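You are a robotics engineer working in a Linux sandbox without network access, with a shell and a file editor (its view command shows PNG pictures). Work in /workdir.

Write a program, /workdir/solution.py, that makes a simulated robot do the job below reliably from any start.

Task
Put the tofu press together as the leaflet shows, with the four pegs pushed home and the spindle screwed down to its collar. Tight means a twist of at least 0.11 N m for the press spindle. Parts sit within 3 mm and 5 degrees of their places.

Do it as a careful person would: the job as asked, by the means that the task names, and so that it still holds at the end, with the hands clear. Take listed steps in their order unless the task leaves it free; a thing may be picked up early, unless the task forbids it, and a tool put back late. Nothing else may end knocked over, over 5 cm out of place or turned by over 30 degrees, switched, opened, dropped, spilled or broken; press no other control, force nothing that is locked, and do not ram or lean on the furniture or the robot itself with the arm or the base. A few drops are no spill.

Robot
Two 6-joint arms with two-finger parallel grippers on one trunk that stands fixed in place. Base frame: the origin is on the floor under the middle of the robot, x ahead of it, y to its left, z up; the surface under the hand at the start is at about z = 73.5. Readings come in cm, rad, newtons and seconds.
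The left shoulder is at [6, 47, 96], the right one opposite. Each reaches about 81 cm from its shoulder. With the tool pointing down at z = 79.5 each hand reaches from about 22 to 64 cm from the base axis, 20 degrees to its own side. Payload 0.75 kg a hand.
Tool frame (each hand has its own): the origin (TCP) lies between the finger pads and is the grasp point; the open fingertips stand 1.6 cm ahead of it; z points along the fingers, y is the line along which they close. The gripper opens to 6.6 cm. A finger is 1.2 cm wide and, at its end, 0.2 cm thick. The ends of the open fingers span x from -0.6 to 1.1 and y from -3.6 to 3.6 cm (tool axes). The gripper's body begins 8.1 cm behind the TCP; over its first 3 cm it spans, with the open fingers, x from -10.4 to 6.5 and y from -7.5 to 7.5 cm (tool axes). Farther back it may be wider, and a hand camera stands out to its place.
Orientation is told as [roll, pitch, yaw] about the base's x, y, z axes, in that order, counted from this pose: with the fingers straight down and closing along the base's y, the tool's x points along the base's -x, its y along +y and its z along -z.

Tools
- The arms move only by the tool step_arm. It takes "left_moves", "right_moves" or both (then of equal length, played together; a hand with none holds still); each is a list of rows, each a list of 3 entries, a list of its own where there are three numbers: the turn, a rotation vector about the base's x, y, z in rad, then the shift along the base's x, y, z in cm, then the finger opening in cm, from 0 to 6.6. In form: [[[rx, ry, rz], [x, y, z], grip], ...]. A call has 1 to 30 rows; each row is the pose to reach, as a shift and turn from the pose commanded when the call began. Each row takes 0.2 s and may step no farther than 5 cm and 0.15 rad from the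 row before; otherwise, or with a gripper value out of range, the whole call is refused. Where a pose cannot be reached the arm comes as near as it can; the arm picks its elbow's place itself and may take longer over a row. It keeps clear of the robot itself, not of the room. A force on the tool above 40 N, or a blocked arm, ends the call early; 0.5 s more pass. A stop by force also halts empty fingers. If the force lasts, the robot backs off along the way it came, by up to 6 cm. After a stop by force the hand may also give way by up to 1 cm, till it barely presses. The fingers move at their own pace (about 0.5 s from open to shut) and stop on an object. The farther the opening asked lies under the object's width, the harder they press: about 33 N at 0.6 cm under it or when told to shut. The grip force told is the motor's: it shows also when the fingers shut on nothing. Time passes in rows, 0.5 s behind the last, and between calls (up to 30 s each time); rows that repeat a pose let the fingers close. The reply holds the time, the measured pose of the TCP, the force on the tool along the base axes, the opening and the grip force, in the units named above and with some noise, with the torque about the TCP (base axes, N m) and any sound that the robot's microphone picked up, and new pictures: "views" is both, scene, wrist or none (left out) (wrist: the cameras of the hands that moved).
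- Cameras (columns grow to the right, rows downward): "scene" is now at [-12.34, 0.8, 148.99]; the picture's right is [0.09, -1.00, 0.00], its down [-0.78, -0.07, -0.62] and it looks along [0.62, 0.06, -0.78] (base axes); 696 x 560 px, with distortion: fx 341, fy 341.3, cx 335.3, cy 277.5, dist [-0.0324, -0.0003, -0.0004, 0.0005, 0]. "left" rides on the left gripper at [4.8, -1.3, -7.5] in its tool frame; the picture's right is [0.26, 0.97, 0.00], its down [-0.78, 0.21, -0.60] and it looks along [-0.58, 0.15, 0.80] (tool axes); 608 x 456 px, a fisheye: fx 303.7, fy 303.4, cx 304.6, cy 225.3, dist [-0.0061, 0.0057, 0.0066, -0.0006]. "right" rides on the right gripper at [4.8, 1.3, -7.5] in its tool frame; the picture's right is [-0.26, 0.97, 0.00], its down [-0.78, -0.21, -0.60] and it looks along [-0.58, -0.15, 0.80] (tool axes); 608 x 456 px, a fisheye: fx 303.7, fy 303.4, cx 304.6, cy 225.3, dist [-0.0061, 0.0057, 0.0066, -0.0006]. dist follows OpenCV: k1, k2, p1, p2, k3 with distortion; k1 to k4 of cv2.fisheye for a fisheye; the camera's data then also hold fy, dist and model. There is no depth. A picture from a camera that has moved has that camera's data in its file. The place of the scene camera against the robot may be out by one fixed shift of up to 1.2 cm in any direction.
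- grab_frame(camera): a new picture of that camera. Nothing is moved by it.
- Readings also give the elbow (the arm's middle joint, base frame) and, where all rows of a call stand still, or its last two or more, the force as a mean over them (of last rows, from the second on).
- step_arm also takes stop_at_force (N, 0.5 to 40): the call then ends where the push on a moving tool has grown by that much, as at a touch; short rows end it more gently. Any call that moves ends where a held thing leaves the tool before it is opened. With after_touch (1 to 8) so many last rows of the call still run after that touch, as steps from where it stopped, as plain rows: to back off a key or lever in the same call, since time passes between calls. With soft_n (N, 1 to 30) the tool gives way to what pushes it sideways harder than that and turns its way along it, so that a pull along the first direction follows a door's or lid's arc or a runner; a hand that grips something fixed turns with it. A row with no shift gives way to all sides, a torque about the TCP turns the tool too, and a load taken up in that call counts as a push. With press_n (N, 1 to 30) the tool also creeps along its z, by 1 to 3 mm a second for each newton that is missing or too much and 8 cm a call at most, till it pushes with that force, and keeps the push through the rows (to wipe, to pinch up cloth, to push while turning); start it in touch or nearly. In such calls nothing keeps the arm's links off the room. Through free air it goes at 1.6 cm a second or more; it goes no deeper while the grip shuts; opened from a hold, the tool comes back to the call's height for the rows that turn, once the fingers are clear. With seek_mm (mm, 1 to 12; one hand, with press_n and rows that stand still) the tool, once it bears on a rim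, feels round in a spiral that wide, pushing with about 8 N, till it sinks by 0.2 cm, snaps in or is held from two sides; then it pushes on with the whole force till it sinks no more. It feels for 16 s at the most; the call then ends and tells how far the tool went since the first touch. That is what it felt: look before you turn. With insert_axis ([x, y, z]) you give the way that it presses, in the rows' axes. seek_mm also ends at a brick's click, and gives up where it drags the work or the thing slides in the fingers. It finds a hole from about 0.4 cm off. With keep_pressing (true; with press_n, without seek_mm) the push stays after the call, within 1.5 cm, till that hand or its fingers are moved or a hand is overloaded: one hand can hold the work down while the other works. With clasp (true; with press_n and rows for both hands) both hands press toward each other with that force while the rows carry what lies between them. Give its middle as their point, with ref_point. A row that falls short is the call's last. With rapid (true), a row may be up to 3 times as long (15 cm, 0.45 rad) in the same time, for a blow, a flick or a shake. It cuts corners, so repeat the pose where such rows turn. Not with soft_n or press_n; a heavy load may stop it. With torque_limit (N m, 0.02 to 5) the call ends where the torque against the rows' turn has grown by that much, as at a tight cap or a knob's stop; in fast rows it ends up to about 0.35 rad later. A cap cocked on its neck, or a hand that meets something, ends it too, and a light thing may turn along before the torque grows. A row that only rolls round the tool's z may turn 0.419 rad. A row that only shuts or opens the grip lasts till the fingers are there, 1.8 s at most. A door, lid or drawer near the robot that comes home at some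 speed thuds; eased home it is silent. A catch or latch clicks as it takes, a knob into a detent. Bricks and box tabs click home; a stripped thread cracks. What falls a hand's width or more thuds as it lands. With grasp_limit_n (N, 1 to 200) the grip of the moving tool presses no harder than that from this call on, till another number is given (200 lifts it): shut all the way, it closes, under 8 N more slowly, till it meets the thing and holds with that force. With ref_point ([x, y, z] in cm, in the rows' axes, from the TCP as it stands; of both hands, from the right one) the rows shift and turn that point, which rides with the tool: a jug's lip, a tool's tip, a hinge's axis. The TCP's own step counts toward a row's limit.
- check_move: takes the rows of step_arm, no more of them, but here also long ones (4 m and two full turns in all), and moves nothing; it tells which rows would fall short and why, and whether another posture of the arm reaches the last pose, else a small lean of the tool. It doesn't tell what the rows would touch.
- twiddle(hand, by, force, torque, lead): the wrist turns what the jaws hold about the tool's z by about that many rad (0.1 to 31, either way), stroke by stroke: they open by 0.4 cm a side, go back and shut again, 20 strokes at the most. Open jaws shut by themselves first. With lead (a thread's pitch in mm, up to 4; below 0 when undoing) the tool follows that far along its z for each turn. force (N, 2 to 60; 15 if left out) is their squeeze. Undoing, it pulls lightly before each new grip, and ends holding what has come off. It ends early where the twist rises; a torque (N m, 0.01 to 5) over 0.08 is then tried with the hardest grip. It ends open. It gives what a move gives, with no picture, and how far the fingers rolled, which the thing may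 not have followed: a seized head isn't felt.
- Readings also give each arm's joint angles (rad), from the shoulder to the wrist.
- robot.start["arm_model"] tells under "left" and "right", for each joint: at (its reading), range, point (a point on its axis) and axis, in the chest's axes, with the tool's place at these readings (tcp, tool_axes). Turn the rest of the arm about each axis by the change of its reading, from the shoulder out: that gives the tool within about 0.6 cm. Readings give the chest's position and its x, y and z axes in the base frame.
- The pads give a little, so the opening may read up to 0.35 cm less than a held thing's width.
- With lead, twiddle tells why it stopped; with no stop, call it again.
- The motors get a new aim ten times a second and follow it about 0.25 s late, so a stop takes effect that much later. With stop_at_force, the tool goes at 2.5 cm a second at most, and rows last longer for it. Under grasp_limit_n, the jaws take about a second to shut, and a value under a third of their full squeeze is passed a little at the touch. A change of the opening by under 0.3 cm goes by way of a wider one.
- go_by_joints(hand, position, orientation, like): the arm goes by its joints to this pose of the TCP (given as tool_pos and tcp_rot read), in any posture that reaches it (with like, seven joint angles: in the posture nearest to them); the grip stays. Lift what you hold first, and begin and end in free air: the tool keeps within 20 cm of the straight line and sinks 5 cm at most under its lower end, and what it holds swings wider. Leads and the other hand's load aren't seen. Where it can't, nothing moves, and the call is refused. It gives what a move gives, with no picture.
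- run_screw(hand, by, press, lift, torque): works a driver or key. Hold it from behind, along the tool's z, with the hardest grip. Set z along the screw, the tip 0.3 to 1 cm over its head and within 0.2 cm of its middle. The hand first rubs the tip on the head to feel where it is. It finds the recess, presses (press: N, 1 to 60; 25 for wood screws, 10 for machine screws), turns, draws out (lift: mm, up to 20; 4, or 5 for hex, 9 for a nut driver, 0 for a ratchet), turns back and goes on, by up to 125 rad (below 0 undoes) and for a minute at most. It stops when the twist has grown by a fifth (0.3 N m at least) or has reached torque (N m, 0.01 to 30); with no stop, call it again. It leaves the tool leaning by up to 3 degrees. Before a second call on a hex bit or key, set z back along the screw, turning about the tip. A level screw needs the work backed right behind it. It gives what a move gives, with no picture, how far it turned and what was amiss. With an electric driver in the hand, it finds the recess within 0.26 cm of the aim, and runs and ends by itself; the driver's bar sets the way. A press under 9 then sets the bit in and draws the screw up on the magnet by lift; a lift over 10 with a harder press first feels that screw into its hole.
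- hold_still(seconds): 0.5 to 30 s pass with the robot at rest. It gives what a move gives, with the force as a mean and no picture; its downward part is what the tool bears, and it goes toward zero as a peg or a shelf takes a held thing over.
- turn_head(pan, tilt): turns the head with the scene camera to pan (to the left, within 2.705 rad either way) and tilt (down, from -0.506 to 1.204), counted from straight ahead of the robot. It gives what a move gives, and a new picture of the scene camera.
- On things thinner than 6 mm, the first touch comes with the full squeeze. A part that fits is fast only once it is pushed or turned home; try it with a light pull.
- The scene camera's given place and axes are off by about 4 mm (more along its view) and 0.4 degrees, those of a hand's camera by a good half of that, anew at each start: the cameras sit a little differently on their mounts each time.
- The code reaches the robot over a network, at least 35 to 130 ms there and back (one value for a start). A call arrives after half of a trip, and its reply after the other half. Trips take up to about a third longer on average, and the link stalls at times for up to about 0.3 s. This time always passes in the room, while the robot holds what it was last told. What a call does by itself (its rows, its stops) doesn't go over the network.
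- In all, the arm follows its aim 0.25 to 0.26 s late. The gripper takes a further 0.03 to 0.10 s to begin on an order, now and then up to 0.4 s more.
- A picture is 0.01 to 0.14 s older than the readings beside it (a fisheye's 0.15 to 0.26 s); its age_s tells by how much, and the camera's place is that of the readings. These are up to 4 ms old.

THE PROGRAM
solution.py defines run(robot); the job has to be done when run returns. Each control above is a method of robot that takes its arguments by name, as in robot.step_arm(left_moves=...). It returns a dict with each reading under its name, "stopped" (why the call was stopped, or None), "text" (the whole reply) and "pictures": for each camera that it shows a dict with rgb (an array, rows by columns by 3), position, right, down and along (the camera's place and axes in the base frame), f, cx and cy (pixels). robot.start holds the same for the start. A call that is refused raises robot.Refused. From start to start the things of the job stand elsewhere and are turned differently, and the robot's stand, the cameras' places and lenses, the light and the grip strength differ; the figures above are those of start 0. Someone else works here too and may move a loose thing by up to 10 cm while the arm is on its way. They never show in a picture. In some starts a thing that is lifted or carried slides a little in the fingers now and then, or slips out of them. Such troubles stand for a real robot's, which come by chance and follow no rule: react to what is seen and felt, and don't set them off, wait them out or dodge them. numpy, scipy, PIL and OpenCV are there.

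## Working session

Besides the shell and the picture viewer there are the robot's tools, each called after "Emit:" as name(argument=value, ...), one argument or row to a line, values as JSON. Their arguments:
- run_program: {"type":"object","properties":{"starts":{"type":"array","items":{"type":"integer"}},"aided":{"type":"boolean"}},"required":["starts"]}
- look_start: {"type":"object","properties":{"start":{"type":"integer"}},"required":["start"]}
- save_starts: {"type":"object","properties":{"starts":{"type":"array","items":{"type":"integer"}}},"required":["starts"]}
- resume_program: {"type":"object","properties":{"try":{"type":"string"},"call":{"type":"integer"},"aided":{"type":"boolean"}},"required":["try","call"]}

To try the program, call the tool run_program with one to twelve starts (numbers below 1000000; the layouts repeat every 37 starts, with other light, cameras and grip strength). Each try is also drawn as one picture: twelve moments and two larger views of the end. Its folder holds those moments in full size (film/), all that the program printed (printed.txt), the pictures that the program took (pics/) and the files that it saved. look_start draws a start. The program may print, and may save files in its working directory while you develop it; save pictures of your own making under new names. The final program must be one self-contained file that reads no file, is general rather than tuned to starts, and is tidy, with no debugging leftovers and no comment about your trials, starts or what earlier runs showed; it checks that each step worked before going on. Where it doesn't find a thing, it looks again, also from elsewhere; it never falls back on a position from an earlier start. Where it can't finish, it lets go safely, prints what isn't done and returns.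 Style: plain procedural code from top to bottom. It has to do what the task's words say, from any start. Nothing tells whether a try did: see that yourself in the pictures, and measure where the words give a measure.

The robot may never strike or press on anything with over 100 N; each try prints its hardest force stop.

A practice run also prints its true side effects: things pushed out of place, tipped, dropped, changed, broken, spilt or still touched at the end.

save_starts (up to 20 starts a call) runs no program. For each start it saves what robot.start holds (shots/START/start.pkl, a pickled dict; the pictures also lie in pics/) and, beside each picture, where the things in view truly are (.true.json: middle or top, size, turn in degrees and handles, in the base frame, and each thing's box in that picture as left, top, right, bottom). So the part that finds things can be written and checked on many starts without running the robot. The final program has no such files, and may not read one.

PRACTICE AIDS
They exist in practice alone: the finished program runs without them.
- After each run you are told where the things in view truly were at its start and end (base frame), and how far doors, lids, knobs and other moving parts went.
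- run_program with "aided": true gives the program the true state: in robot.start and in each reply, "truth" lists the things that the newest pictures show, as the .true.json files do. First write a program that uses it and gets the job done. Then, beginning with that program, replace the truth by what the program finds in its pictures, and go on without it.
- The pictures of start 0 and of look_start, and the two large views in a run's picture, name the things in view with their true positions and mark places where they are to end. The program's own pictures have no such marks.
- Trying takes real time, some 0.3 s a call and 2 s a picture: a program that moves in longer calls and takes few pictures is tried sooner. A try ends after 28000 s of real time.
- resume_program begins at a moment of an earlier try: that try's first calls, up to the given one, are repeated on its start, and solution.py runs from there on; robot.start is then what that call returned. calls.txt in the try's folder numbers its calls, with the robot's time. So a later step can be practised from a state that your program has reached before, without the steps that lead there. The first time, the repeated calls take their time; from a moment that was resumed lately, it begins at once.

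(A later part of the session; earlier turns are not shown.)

View /workdir/dev/a.png

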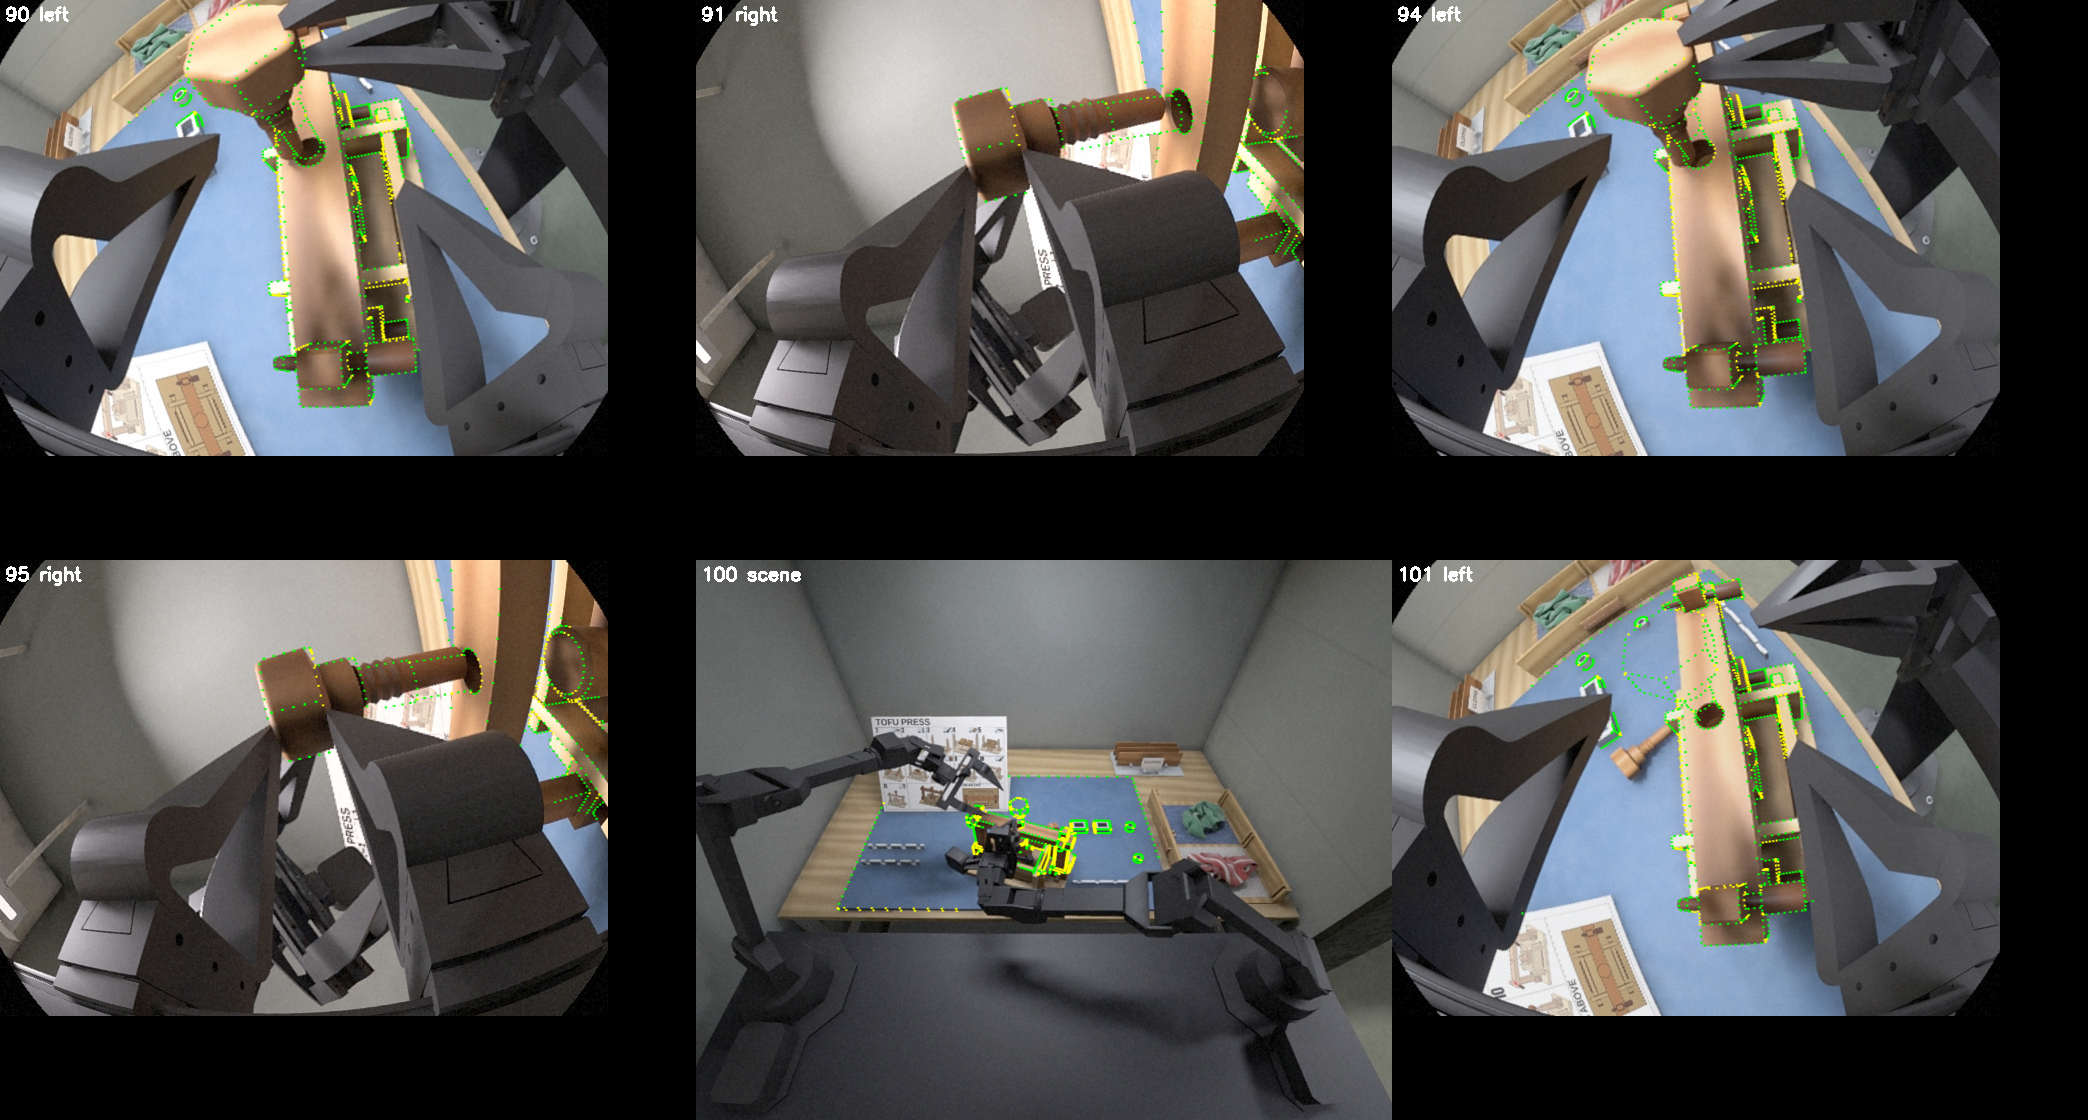

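```bash
cd /workdir; ls; wc -l src/*; cat src/50_plan.py
```

```text
build.py
dev
old
pics
runs
shots
solution.py
src
start0
   169 src/10_math.py
   163 src/20_models.py
   152 src/30_state.py
   215 src/40_vision.py
   260 src/45_search.py
   463 src/50_plan.py
   186 src/60_motion.py
   128 src/65_look.py
   739 src/70_task.py
  2475 total
# ---------------------------------------------------------------- clearance and routes

FAR = 3.0
STANDOFF = 5.0
WIDE = 6.6
JOINT_PACE = np.array([1.5, 1.5, 1.3, 1.0, 1.0, 1.0])


def body_distance(name, points):
    """Signed distance from points, in a body's axes, to the body."""
    body, least = model(name), np.full(points.shape[:-1], 1e3)
    for into_solid, half, is_round in zip(inv(body["frames"]), body["half"], body["round"]):
        local = np.abs(at(into_solid, points))
        if is_round:
            local[..., X], local[..., Y] = norm(local[..., :2]), 0
        beyond = local - half
        least = np.minimum(least, norm(np.maximum(beyond, 0)) + np.minimum(beyond.max(-1), 0))
    return least


def balls_gap(centres, radii, others, other_radii):
    """Per ball, the gap to the nearest of the other balls."""
    squared = norm(centres)[..., None] ** 2 + norm(others) ** 2 - 2 * centres @ others.T
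    return (np.sqrt(np.abs(squared)) - other_radii).min(-1) - radii


def clearance(hand, q, opening, skip=None, other=None, load=None):
    """The least gap, up to FAR, between an arm at many postures and the bodies.

    One body may be skipped, the other arm may be taken in at given postures, and a load (a
    part's pose in the tool's axes) makes the skipped part ride along.
    """
    centres, radii = arm_balls(hand, q, opening)
    if load is not None:
        points = at(tool_pose(hand, q) @ load, model(skip)["points"][::4])
        centres, radii = np.concatenate([centres, points], -2), np.r_[radii, np.zeros(points.shape[-2])]
    radii = np.broadcast_to(radii, centres.shape[:-1])
    gap = np.minimum(FAR, np.maximum(centres[..., X] - 17, centres[..., Z] - 84) - radii)
    for name in bodies():
        if name != skip:
            local, edge = at(inv(pose_of(name)), centres), model(name)["points"]
            near = (norm(local - np.clip(local, edge.min(0), edge.max(0))) < radii + FAR) | (name == "mat")
            gap[near] = np.minimum(gap[near], body_distance(name, local[near]) - radii[near])
    for other_q in [] if other is None else other:
        others, other_radii = arm_balls(OTHER[hand], other_q, ARMS[OTHER[hand]]["width"])
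        near = norm(centres - np.clip(centres, others.min(0), others.max(0))) < radii + FAR + 4
        gap[near] = np.minimum(gap[near], balls_gap(centres[near], radii[near], others, other_radii))
    return gap.min(-1)


def room(hand, q, opening, other=None):
    """The clearance of a hand and what it holds, with the other arm where it stands."""
    name = held_by(hand)
    other = [posture(OTHER[hand])] if other is None else other
    return clearance(hand, q, opening, name, other, LOCAL[name] if name else None)


def route(hand, goal, opening):
    """Postures through which an arm gets clear of everything to a goal; None if none are found."""
    ends = np.array([posture(hand), goal])
    end_gaps = room(hand, ends, opening)

    def is_clear(q):
        away = 8 * norm((q[:, None] - ends) * JOINT_PACE)
        return room(hand, q, opening) > np.minimum(1.8, (np.minimum(end_gaps, 1.2) - 0.45 + away / 4).min(1))

    raised = joints_for(hand, shift(grid([0], [0], (4, 8, 14)))[:, None] @ tool_pose(hand, ends)).reshape(-1, 6)
    between = ends[0] + RANDOM.uniform(-0.1, 1.1, (60, 1)) * (ends[1] - ends[0])
    between += RANDOM.normal([0, -0.2, 0, 0, 0, 0], [0.15, 0.2, 0.25, 0.15, 0.25, 0.15], between.shape)
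    nodes = np.clip(np.vstack([raised, ends - [0, 0.25, 0, 0, 0, 0], between]), JOINT_LOW, JOINT_HIGH)
    nodes = np.vstack([ends, nodes[is_clear(nodes)]])
    lengths, checked = norm((nodes[:, None] - nodes) * JOINT_PACE) + 0.1, set()
    for _ in range(150):
        previous = dijkstra(lengths, indices=1, return_predecessors=True)[1]
        if previous[0] < 0:
            break
        path = [0]
        while path[-1] != 1:
            path.append(previous[path[-1]])
        for a, b in zip(path, path[1:]):
            if (a, b) not in checked and not is_clear(np.linspace(nodes[a], nodes[b], int(20 * lengths[a, b]))).all():
                lengths[a, b] = lengths[b, a] = np.inf
                break
            checked.add((a, b))
        else:
            return nodes[path]
    return None


# ---------------------------------------------------------------- grasps

# Per kind: the point between the pads, the axis along which they close, the width, and a penalty.
GRIPS = {
    "bed": [((SOCKET_X + x, 0, 4.7), Y, 3.68, 0) for x in (0, 1.6)] + [((SOCKET_X, 0, 7.6), Y, 2, 0)],
    "upright": [((0, 0, z), axis, 2 if axis == Y else 3 if z < SHOULDER_Z else 1.8, abs(z - 9) / 10)
                for z in (4.5, 8.5, 11.5, 15) for axis in (X, Y)],
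    "slat": [((0, y, z), X, 4.6, y / 5 + z - 1.2) for y in (0, 1.4, 2.7) for z in (1.25, 1.5)]
            + [((1.4, y, 0.8), Z, 1.6, 2) for y in (-2.7, 0, 2.7)],
    "long side": [((x, 0, 4.8), Y, 1.1, x / 8) for x in (0, 1.5, 3, 4.6)] + [((2, 0.7, 3), Z, 6, 3)],
    "short side": [((x, 0, 4.8), Y, 1.1, x / 8) for x in (0, 2.3, 4.6)] + [((2, 0.7, 3), Z, 6, 3)],
    "lid": [((x, 0, 4.1), Y, 2.8, x / 5) for x in (0, 1.9)] + [((0, 0, 4.2), X, 6, 1.5)]
           + [((4.9, 0, 0.55), Z, 1.1, 2), ((0, 3.4, 0.55), Z, 1.1, 2)],
    "beam": [((x, 0, 1.35), Y, 3.6, x * x / 30) for x in (0, 2.5, 5, 8)]
            + [((x, 0.8, 1.1), Z, 2.2, 2 + x * x / 30) for x in (-8, -3, 3, 8)],
    "block": [((0, 0, z), Y, 3.6, abs(z - 2.5)) for z in (1.8, 2.5, 3.0)] + [((0.3, 0, 2), Z, 4, 6)],
    "peg": [((0, 0, z), Y, 1.6, z - 5.8) for z in (5.8, 6.15)] + [((0, 0, z), Y, 0.8, 0.5) for z in (1.2, 3.4)]
           + [((0.4, 0, 5.7), Y, 1.6, 3)],
    "spindle": [((0, 0, 7.6), Y, KNOB_WIDTH, 0), ((0, 0, 5.3), Y, 2.62, 1), ((0, 0, 1.8), Y, 1.5, 0.7),
                ((2.45, 0, 7.52), Z, KNOB_TOP - KNOB_Z, 6)],
}


def grasps_of(name):
    """Tool poses in a part's axes, per symmetry and grasp, with each grasp's width and penalty."""
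    rows = []
    for point, axis, width, penalty in GRIPS[PARTS[name]]:
        closing = shift(point) @ (turn(Z, -PI / 2), EYE, turn(X, PI / 2))[axis]
        tools = (closing @ turn(Y, np.arange(36) * PI / 18)[:, None] @ turns(2) @ inv(shift(PAD))).reshape(-1, 4, 4)
        centres, radii = hand_balls("left", width + 0.1)
        free = (body_distance(name, at(tools, centres)) > radii).all(1)
        rows += [(tool, width, penalty) for tool in tools[free]]
    tools, widths, penalties = (np.array(column) for column in zip(*rows))
    return symmetries(name)[:, None] @ tools, widths, penalties


GRASPS = {kind: grasps_of(name) for name, kind in PARTS.items() if kind in GRIPS}


def strain(q):
    """A penalty for postures near a stretched elbow, a straight wrist or a joint limit."""
    near = np.maximum(0, JOINT_LOW + 0.35 - q) ** 2 + np.maximum(0, q - JOINT_HIGH + 0.2) ** 2
    return 25 * near.sum(-1) + 0.05 * (np.abs(q[..., 3]) + np.abs(q[..., 5]))


def holding_costs(hand, name, poses, tools, widths, slack=0, standoff=STANDOFF):
    """The cost of holding a part by each grasp through the poses, gripping or letting go at the first.

    With slack, a grasp that the hand already has may come a little nearer to things and to the joints' limits.
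    """
    backs = [poses[0] @ tools @ shift((0, 0, -distance)) for distance in (standoff / 2, standoff)]
    reach = np.array([pose @ tools for pose in poses] + backs)
    q, costs = joints_for(hand, reach), np.full(tools.shape[:-2], np.inf)
    able = (leeway(q).min(0) > 0.04 - 0.06 * slack) & (np.ptp(q, axis=0).max(-1) < 2.6) & (reach[0, ..., Z, Z] < 0.4)
    if able.any():
        q, openings = q[:, able], np.broadcast_to(widths + 0.6, able.shape)[able]
        gaps = np.full(able.sum(), FAR)
        for some in q:
            free = gaps > 0.04
            gaps[free] = np.minimum(gaps[free], clearance(hand, some[free], openings[free], name) + 0.2 * slack)
        costs[able] = np.where(gaps > 0.04, strain(q).max(0) + 0.25 / (np.abs(gaps) + 0.1), np.inf)
    return costs


def picking_costs(hand, name, tools, widths):
    return holding_costs(hand, name, [pose_of(name), shift(4 * UP) @ pose_of(name)], tools, widths)


def placing_costs(hand, name, job, tools, widths, slack=0):
    """The cost of placing a part by each grasp.

    From the mould's parts the fingers can also leave upward, and a peg is best pushed from behind.
    """
    poses = goal_of(job) @ shift([(0, 0, job["floor"] + 0.1 * slack * job["depth"]), (0, 0, job["hover"])])
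    costs = holding_costs(hand, name, poses, tools, widths, slack)
    if job["kind"] in ("slat", "long side", "short side", "lid"):
        costs = np.minimum(costs, 1 + holding_costs(hand, name, poses, tools, widths, slack, standoff=0))
    if job["kind"] == "peg":
        costs = costs + 2 * np.maximum(0, tools[..., Z, Z] + 0.35)
    return costs


def hover_pose(name, job):
    """The tool's pose from which a held part is best placed; None if its grasp does not allow that."""
    hand, tools = PARENT[name], symmetries(name) @ inv(LOCAL[name])
    costs = placing_costs(hand, name, job, tools, ARMS[hand]["holding"], slack=1)
    return goal_of(job) @ shift((0, 0, job["hover"])) @ tools[costs.argmin()] if costs.min() < np.inf else None


def jaw_opening(hand, name, tool, width):
    """The widest opening with which a hand can come to a grasp or leave it."""
    q = joints_for(hand, tool @ shift(grid([0], [0], (0, -1.5, -3, -STANDOFF))))
    openings = np.minimum(WIDE, width + np.array([3, 2.2, 1.6, 1.1, 0.7]))
    gaps = np.array([clearance(hand, q, opening, name, [posture(OTHER[hand])]) for opening in openings])
    return openings[np.argmax((gaps > np.minimum(0.5, gaps[-1] - 0.1)).all(1))]


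MEETINGS = (shift(grid((36, 44), (-10, 0, 10), (92, 100, 108)))[:, None]
            @ from_step(np.c_[np.zeros((150, 3)), Rotation.random(150, random_state=0).as_rotvec()])).reshape(-1, 4, 4)


def plan_handover(name, giver, given, given_width, taken, taken_width):
    """The cost and the part's pose for passing it from one grasp to another."""
    taker, backs = OTHER[giver], shift(grid([0], [0], (0, -2.5, -STANDOFF)))
    (centres, radii), (others, other_radii) = hand_balls(giver, given_width + 0.9), hand_balls(taker, taken_width + 0.9)
    gap = min(balls_gap(at(given @ backs, centres), radii, at(taken, others), other_radii).min(),
              balls_gap(at(taken @ backs, others), other_radii, at(given, centres), radii).min())
    if gap > 0.25:
        giving = joints_for(giver, MEETINGS @ given)
        poses, giving = MEETINGS[leeway(giving) > 0.25], giving[leeway(giving) > 0.25]
        taking = joints_for(taker, poses @ taken)
        costs = strain(giving) + strain(taking) + poses[:, Z, 3] / 30 - 3 + np.abs(poses[:, Y, 3]) / 100
        for k in np.argsort(costs + 99 * (leeway(taking) < 0.25))[:25]:
            one, two = joints_for(giver, poses[k] @ given @ backs), joints_for(taker, poses[k] @ taken @ backs)
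            if (leeway(np.vstack([one, two])).min() > 0.1
                    and clearance(giver, one, WIDE, name, load=inv(given)).min() > 2.5
                    and clearance(taker, two, WIDE, name).min() > 2.5):
                return costs[k] + 0.5 / gap, poses[k]
    return np.inf, None


def best_handover(name, giver, given, widths, costs, taking_costs):
    """The cheapest pair of a giver's and a taker's grasp: cost, both their indices, and the part's pose."""
    tools, taken_widths, _ = GRASPS[PARTS[name]]
    facing = np.einsum("ai,sgi->asg", given[:, :3, Z], tools[..., :3, Z])
    apart = norm(given[:, None, None, :3, 3] - tools[..., :3, 3])
    rough = costs[:, None, None] + taking_costs + 99 * (facing > 0.05 * apart + 0.1)
    rough = rough + 0.5 * facing + 2 / (apart + 0.3) + RANDOM.uniform(0, 1, rough.shape)
    best, tried = (np.inf, None, None, None), 0
    for a, s, g in zip(*np.unravel_index(np.argsort(rough, axis=None)[:600], rough.shape)):
        if rough[a, s, g] > 90 or tried > 12:
            break
        cost, pose = plan_handover(name, giver, given[a], widths[a], tools[s, g], taken_widths[g])
        tried += cost < np.inf
        if cost + costs[a] + taking_costs[g] < best[0]:
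            best = (cost + costs[a] + taking_costs[g], a, (s, g), pose)
    return best


def final_costs(hand, name, job):
    """Per grasp, the cost of placing a part with it."""
    tools, widths, penalties = GRASPS[PARTS[name]]
    return placing_costs(hand, name, job, tools, widths).min(0) + penalties


def relay_costs(hand, name, job):
    """For some of a hand's grasps, the cost of passing a part on to a grasp of the other that suits the job."""
    tools, widths, penalties = GRASPS[PARTS[name]]
    suiting, costs = final_costs(OTHER[hand], name, job), np.full(len(widths), np.inf)
    for some in np.array_split(RANDOM.permutation(len(widths)), 12):
        cost, a, _, _ = best_handover(name, hand, tools[0, some], widths[some], penalties[some], suiting)
        if a is not None:
            costs[some[a]] = cost
    return costs


def plan_pick(job, names, variety):
    """The part to fetch for a job, the hand, its grasp and the grasp's width; variety lets other grasps win.

    The grasp suits the job, or passing the part to the other hand for it, or there and back; None if none does.
    """
    tools, widths, penalties = GRASPS[job["kind"]]
    placing = {hand: final_costs(hand, names[0], job) for hand in HANDS}
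    chance = penalties + RANDOM.uniform(0, variety, tools.shape[:2])
    picking = {(name, hand): picking_costs(hand, name, tools, widths) + chance for name in names for hand in HANDS}
    least, best = np.inf, None
    for (name, hand), costs in picking.items():
        total = costs + placing[hand]
        s, g = np.unravel_index(total.argmin(), total.shape)
        if total[s, g] < least:
            least, best = total[s, g], (hand, name, tools[s, g], widths[g])
    for passes in (1, 2):
        for (name, hand), costs in sorted(picking.items(), key=lambda item: item[1].min()):
            if costs.min() + placing[OTHER[hand] if passes == 1 else hand].min() + 3 * passes ** 2 < least:
                onward = placing[OTHER[hand]] if passes == 1 else relay_costs(OTHER[hand], name, job)
                order = np.argsort(costs + RANDOM.uniform(0, 1, costs.shape), axis=None)[:40]
                s, g = np.unravel_index(order, costs.shape)
                cost, a, _, _ = best_handover(name, hand, tools[s, g], widths[g], costs[s, g], onward)
                if cost + 1.5 < least:
                    least, best = cost + 1.5, (hand, name, tools[s[a], g[a]], widths[g[a]])
    return best


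def easiest_pick(name, hand, variety):
    """A hand's easiest grasp on a part, its width, and that grasp as far askew as the arm needs it; None if none."""
    tools, widths, penalties = GRASPS[PARTS[name]]
    pads = inv(pose_of(name)) @ shift((pose_of(name) @ tools @ shift(PAD))[..., :3, 3])
    least, best = np.inf, None
    for axis in (UP, -UP, *turns(8)[:, :3, X]):
        for size in np.arange(0, 0.8 if PARTS[name] == "upright" else 0.5 - 0.1 * abs(axis[Z]), 0.15):
            extra, lift = 6 * size + 3 * (axis[Z] == 0), 0.6 * size * (axis[Z] == 0)
            if extra < least:
                skewed = pads @ from_step(np.r_[lift * UP, size * axis]) @ inv(pads) @ tools
                costs = picking_costs(hand, name, skewed, widths + min(1.2, 4 * size)) + penalties + extra
                s, g = np.unravel_index((costs + RANDOM.uniform(0, variety, costs.shape)).argmin(), costs.shape)
                if costs[s, g] < least:
                    least, best = costs[s, g], (tools[s, g], widths[g], skewed[s, g])
    return best


POKE_OPENING, POKE_RUN = 0.4, 3.2


def plan_poke(name, job):
    """The hand, and its pose in a peg's axes, that has the nearly shut fingertips on the end of the peg's head."""
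    heading, tilt, roll = grid(np.arange(16) * PI / 8, np.arange(0.1, 1.15, 0.2), np.arange(16) * PI / 8).T
    tools = turn(Z, heading) @ turn(Y, PI - tilt) @ turn(Z, roll)
    foremost = at(tools, grid((-0.5, 0.5), np.multiply(BOTH, 0.25 + POKE_OPENING / 2), [0]))[..., Z].min(1)
    tools = shift(np.outer(PEG_LENGTH - foremost, UP)) @ tools @ inv(shift(FINGERTIP))
    poses = goal_of(job) @ shift(grid([0], [0], (-0.2, misfit(name, job)[0] + POKE_RUN)))
    costs = np.array([holding_costs(hand, name, poses, tools, 1.0, standoff=0) + tilt ** 2 for hand in HANDS])
    k, g = np.unravel_index((costs + RANDOM.uniform(0, 0.3, costs.shape)).argmin(), costs.shape)
    if costs[k, g] == np.inf:
        raise RuntimeError("no fingertip can get at the peg")
    return HANDS[k], tools[g]


def is_grippable(name):
    return min(picking_costs(hand, name, *GRASPS[PARTS[name]][:2]).min() for hand in HANDS) < 2.5


def is_placeable(name, job):
    return min(final_costs(hand, name, job).min() for hand in HANDS) < np.inf


def without(name, test):
    """A test's outcome if a part were not there."""
    parent = PARENT.pop(name)
    outcome = test()
    PARENT[name] = parent
    return outcome


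# ---------------------------------------------------------------- making room

WORK_SPOT = shift((48, 3, 0)) @ turn(Z, -PI / 2)


def bed_frame():
    """The bed's pose, with its y pointing away from the robot."""
    bed = pose_of("bed")
    return bed @ turn(Z, PI * (bed[X, Y] < 0))


def bed_excess():
    """How far the bed stands outside the region in which the arms reach all of its seats."""
    bed = bed_frame()
    far_side = min(norm((at(bed, np.array([[-17 * SIDE[hand], LONG_Y, 0]]))[0] - shoulder(hand))[:2]) for hand in HANDS)
    return max(far_side - 55.8, abs(bed[X, 3] - 48) - 5.5, abs(bed[Y, 3]) - 14, 20 * (abs(bed[X, X]) - 0.3))


def lying_besides(names):
    return [other for other in bodies() if other not in names and PARENT[other] == "mat"]


def floor_gaps(name, poses):
    """Per pose, the gap between a part's footprint and the other loose things or a close fixture; -1 off the mat."""
    mat, body = pose_of("mat"), model(name)
    feet = at(inv(mat) @ poses, np.vstack([body["points"][::6], body["cloud"][::4]])) * [1, 1, 0] + UP
    ground = body_distance("mat", feet)
    gaps = [np.where(ground < 0.95, ground, 99).min(-1)]
    gaps += [body_distance(other, at(inv(pose_of(other)) @ mat, feet)).min(-1) for other in lying_besides([name])]
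    return np.where(ground.max(-1) < 1.5, np.min(gaps, 0), -1)


def presses_on(name):
    """Tool poses, in a part's axes, that have the fingertips just over the middle of its top."""
    points = at(pose_of(name), model(name)["points"])
    top = np.r_[(points.min(0) + points.max(0))[:2] / 2, points[:, Z].max() + 0.3]
    heading, tilt, roll = grid(np.arange(36) * PI / 18, np.arange(0, 1.1, 0.15), (0, PI)).T
    tips = shift(top + np.outer(0.55 * np.sin(tilt), UP)) @ turn(Z, heading) @ turn(Y, PI - tilt) @ turn(Z, roll)
    return inv(pose_of(name)) @ tips @ inv(shift(FINGERTIP))


def plan_slide(name, suits):
    """The shortest free slide over the mat after which a test holds: hand, grasp, width and the part's steps.

    The bed is gripped by a socket or by a pegged upright. Any other part is dragged under the
    fingertips, so it turns only slowly and may lag behind.
    """
    start, resting, dragged = pose_of(name), LOCAL[name], name != "bed"
    tools, widths, _ = GRASPS["bed"]
    width = 0 if dragged else widths.min() if "lower right peg" in FITTED else widths.max()
    tools = presses_on(name) if dragged else tools[:, widths == width].reshape(-1, 4, 4)
    centre = inv(start) @ shift(at(start, model(name)["cloud"]).mean(0))
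    offsets = np.unique(np.outer(BOTH, (0, 1, 2, 3.5, 5, 7, 10, 14, 18)))
    moves = grid(offsets, offsets, [0], [0], [0], np.unique(np.outer(BOTH, (0, 0.1, 0.2, 0.3, 0.45, 0.7))))
    moves = moves[norm(moves[:, :2]) >= dragged * np.maximum(5, 15 * np.abs(moves[:, 5]))]
    moves = moves[floor_gaps(name, start @ centre @ from_step(moves) @ inv(centre)) > 0.4]

    def suits_after(step):
        LOCAL[name] = resting @ step
        good, LOCAL[name] = suits(), resting
        return good

    for move in sorted(moves[moves.any(1)], key=lambda move: norm(move * [1, 1, 0, 0, 0, 15]))[:1200]:
        steps = centre @ from_step(np.outer(np.linspace(0, 1, 16), move)) @ inv(centre)
        if floor_gaps(name, start @ steps[4::3]).min() > 0.2 and all(map(suits_after, steps[[15, 12][:1 + dragged]])):
            costs = np.array([holding_costs(hand, name, start @ steps[::5], tools, width) for hand in HANDS])
            k, g = np.unravel_index(costs.argmin(), costs.shape)
            if costs[k, g] < np.inf:
                return HANDS[k], tools[g], width, steps
    return None


def onward_costs(name, job, poses):
    """Per resting pose, how hard it is to pick a part up there again, at best in a grasp that suits its job."""
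    (tools, _, penalties), costs = GRASPS[PARTS[name]], np.full(len(poses), 9.0)
    for hand in HANDS:
        placing = np.minimum(final_costs(hand, name, job), 4 + penalties)
        some = np.argsort(placing + RANDOM.uniform(0, 0.5, len(placing)))[:16]
        reach = poses[:, None, None] @ tools[::-(-len(tools) // 6), some]
        q = joints_for(hand, reach)
        unable = (leeway(q) < 0.05) | (reach[..., Z, Z] > -0.45)
        costs = np.minimum(costs, (strain(q) + placing[some] + 9 * unable).min((1, 2)))
    return costs


def plan_rest(job, hand, name, grasp, width):
    """The cost and the pose for setting a part down from a grasp, on a free spot away from parts that lie far out."""
    others = np.array([pose_of(other)[:3, 3] for other in lying_besides([name, "bed"])]).reshape(-1, 3)
    far_out = others[np.min([norm((others - shoulder(each))[:, :2]) for each in HANDS], 0) > 66]
    spots = pose_of("mat") @ shift(grid(np.arange(-24, 13, 2), np.arange(-42, 43, 2), [0]))
    spots = spots[norm((spots - pose_of(name))[:, :2, 3]) > 8]
    for bed in () if "lower right peg" in FITTED else (WORK_SPOT, bed_frame()):
        spots = spots[np.abs((inv(bed) @ spots)[:, X, 3]) > 20]
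    for rest in resting_poses(name):
        twins = rest @ symmetries(name)
        poses = spots @ turns(12)[:, None] @ twins[(twins @ grasp)[:, Z, Z].argmin()]
        poses = poses[leeway(joints_for(hand, poses @ grasp)) > 0.05]
        gaps = np.concatenate([floor_gaps(name, some) for some in np.array_split(poses, 8)])
        poses, gaps = poses[gaps > 0.6], gaps[gaps > 0.6]
        crowding = np.maximum(0, 6 - norm(poses[:, None, :3, 3] - far_out) / 4).sum(1)
        costs = 3 / np.minimum(gaps, 5) + crowding + onward_costs(name, job, poses)
        for some in np.array_split(np.argsort(costs), 8):
            total = costs[some] + holding_costs(hand, name, [EYE, shift(4 * UP)], poses[some] @ grasp, width)
            if np.isfinite(total).any():
                return total.min(), poses[some[total.argmin()]]
    return np.inf, None


# ---------------------------------------------------------------- viewpoints

def plan_view(hand, groups, distances, tilts, other=None, across=None):
    """A posture from which a hand's camera shows most of each group of points; None if there is none.

    The other arm may go through the given postures; a view square to the given lines is preferred.
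    The hand stays higher than any part that has not been found yet.
    """
    centre = np.mean([group.mean(0) for group in groups], 0)
    heading, tilt, roll, distance = grid(np.arange(24) * PI / 12, tilts, np.arange(12) * PI / 6, distances).T
    views = (shift(centre) @ turn(Z, heading) @ turn(Y, PI - tilt) @ turn(Z, roll)
             @ shift(np.outer(distance, (0, 0, -1))) @ turn(X, -0.33))
    mount, now = LOCAL[hand + " camera"], posture(hand)
    q = joints_for(hand, views @ inv(mount))
    q = np.vstack([now, RANDOM.permutation(q[leeway(q) > 0.08])[:300]])
    centres, radii = arm_balls(hand, q, WIDE)
    lowest = pose_of("mat")[Z, 3] + max([model(name)["points"][:, Z].max() + 3 for name in unknown_parts()], default=0)
    q = q[(room(hand, q, WIDE, other) > 2) & ((centres[..., Z] - radii).min(1) > lowest)][:70]
    points, parts = np.vstack(groups), np.cumsum([len(group) for group in groups])[:-1]
    solids, other_now, scores = solids_in(EYE, bodies()), posture(OTHER[hand]), []
    for candidate, view in zip(q, tool_pose(hand, q) @ mount):
        local = at(inv(view), points)
        rays, balls = unit(local), arms_before(hand, view, {hand: candidate, OTHER[hand]: other_now})
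        depth = np.minimum(cast(dict(solids, frames=inv(view) @ solids["frames"]), rays)[0], arm_depth(balls, rays))
        shown = (depth > norm(local) - 0.1) & (np.abs(rays[:, :2]) < (0.8, 0.64)).all(1) & (rays[:, Z] > 0.55)
        shown = shown * np.minimum(1, min(distances) / norm(local)) ** 2
        score = np.prod([some.mean() + 0.02 for some in np.split(shown, parts)]) ** (1 / len(groups))
        for line in [] if across is None else across:
            score *= 0.3 + norm(np.cross(unit(centre - view[:3, 3]), unit(line)))
        scores.append(np.log(score) - 0.05 * norm(candidate - now) - 0.15 * (candidate != now).any())
    return q[np.argmax(scores)] if scores else None
```

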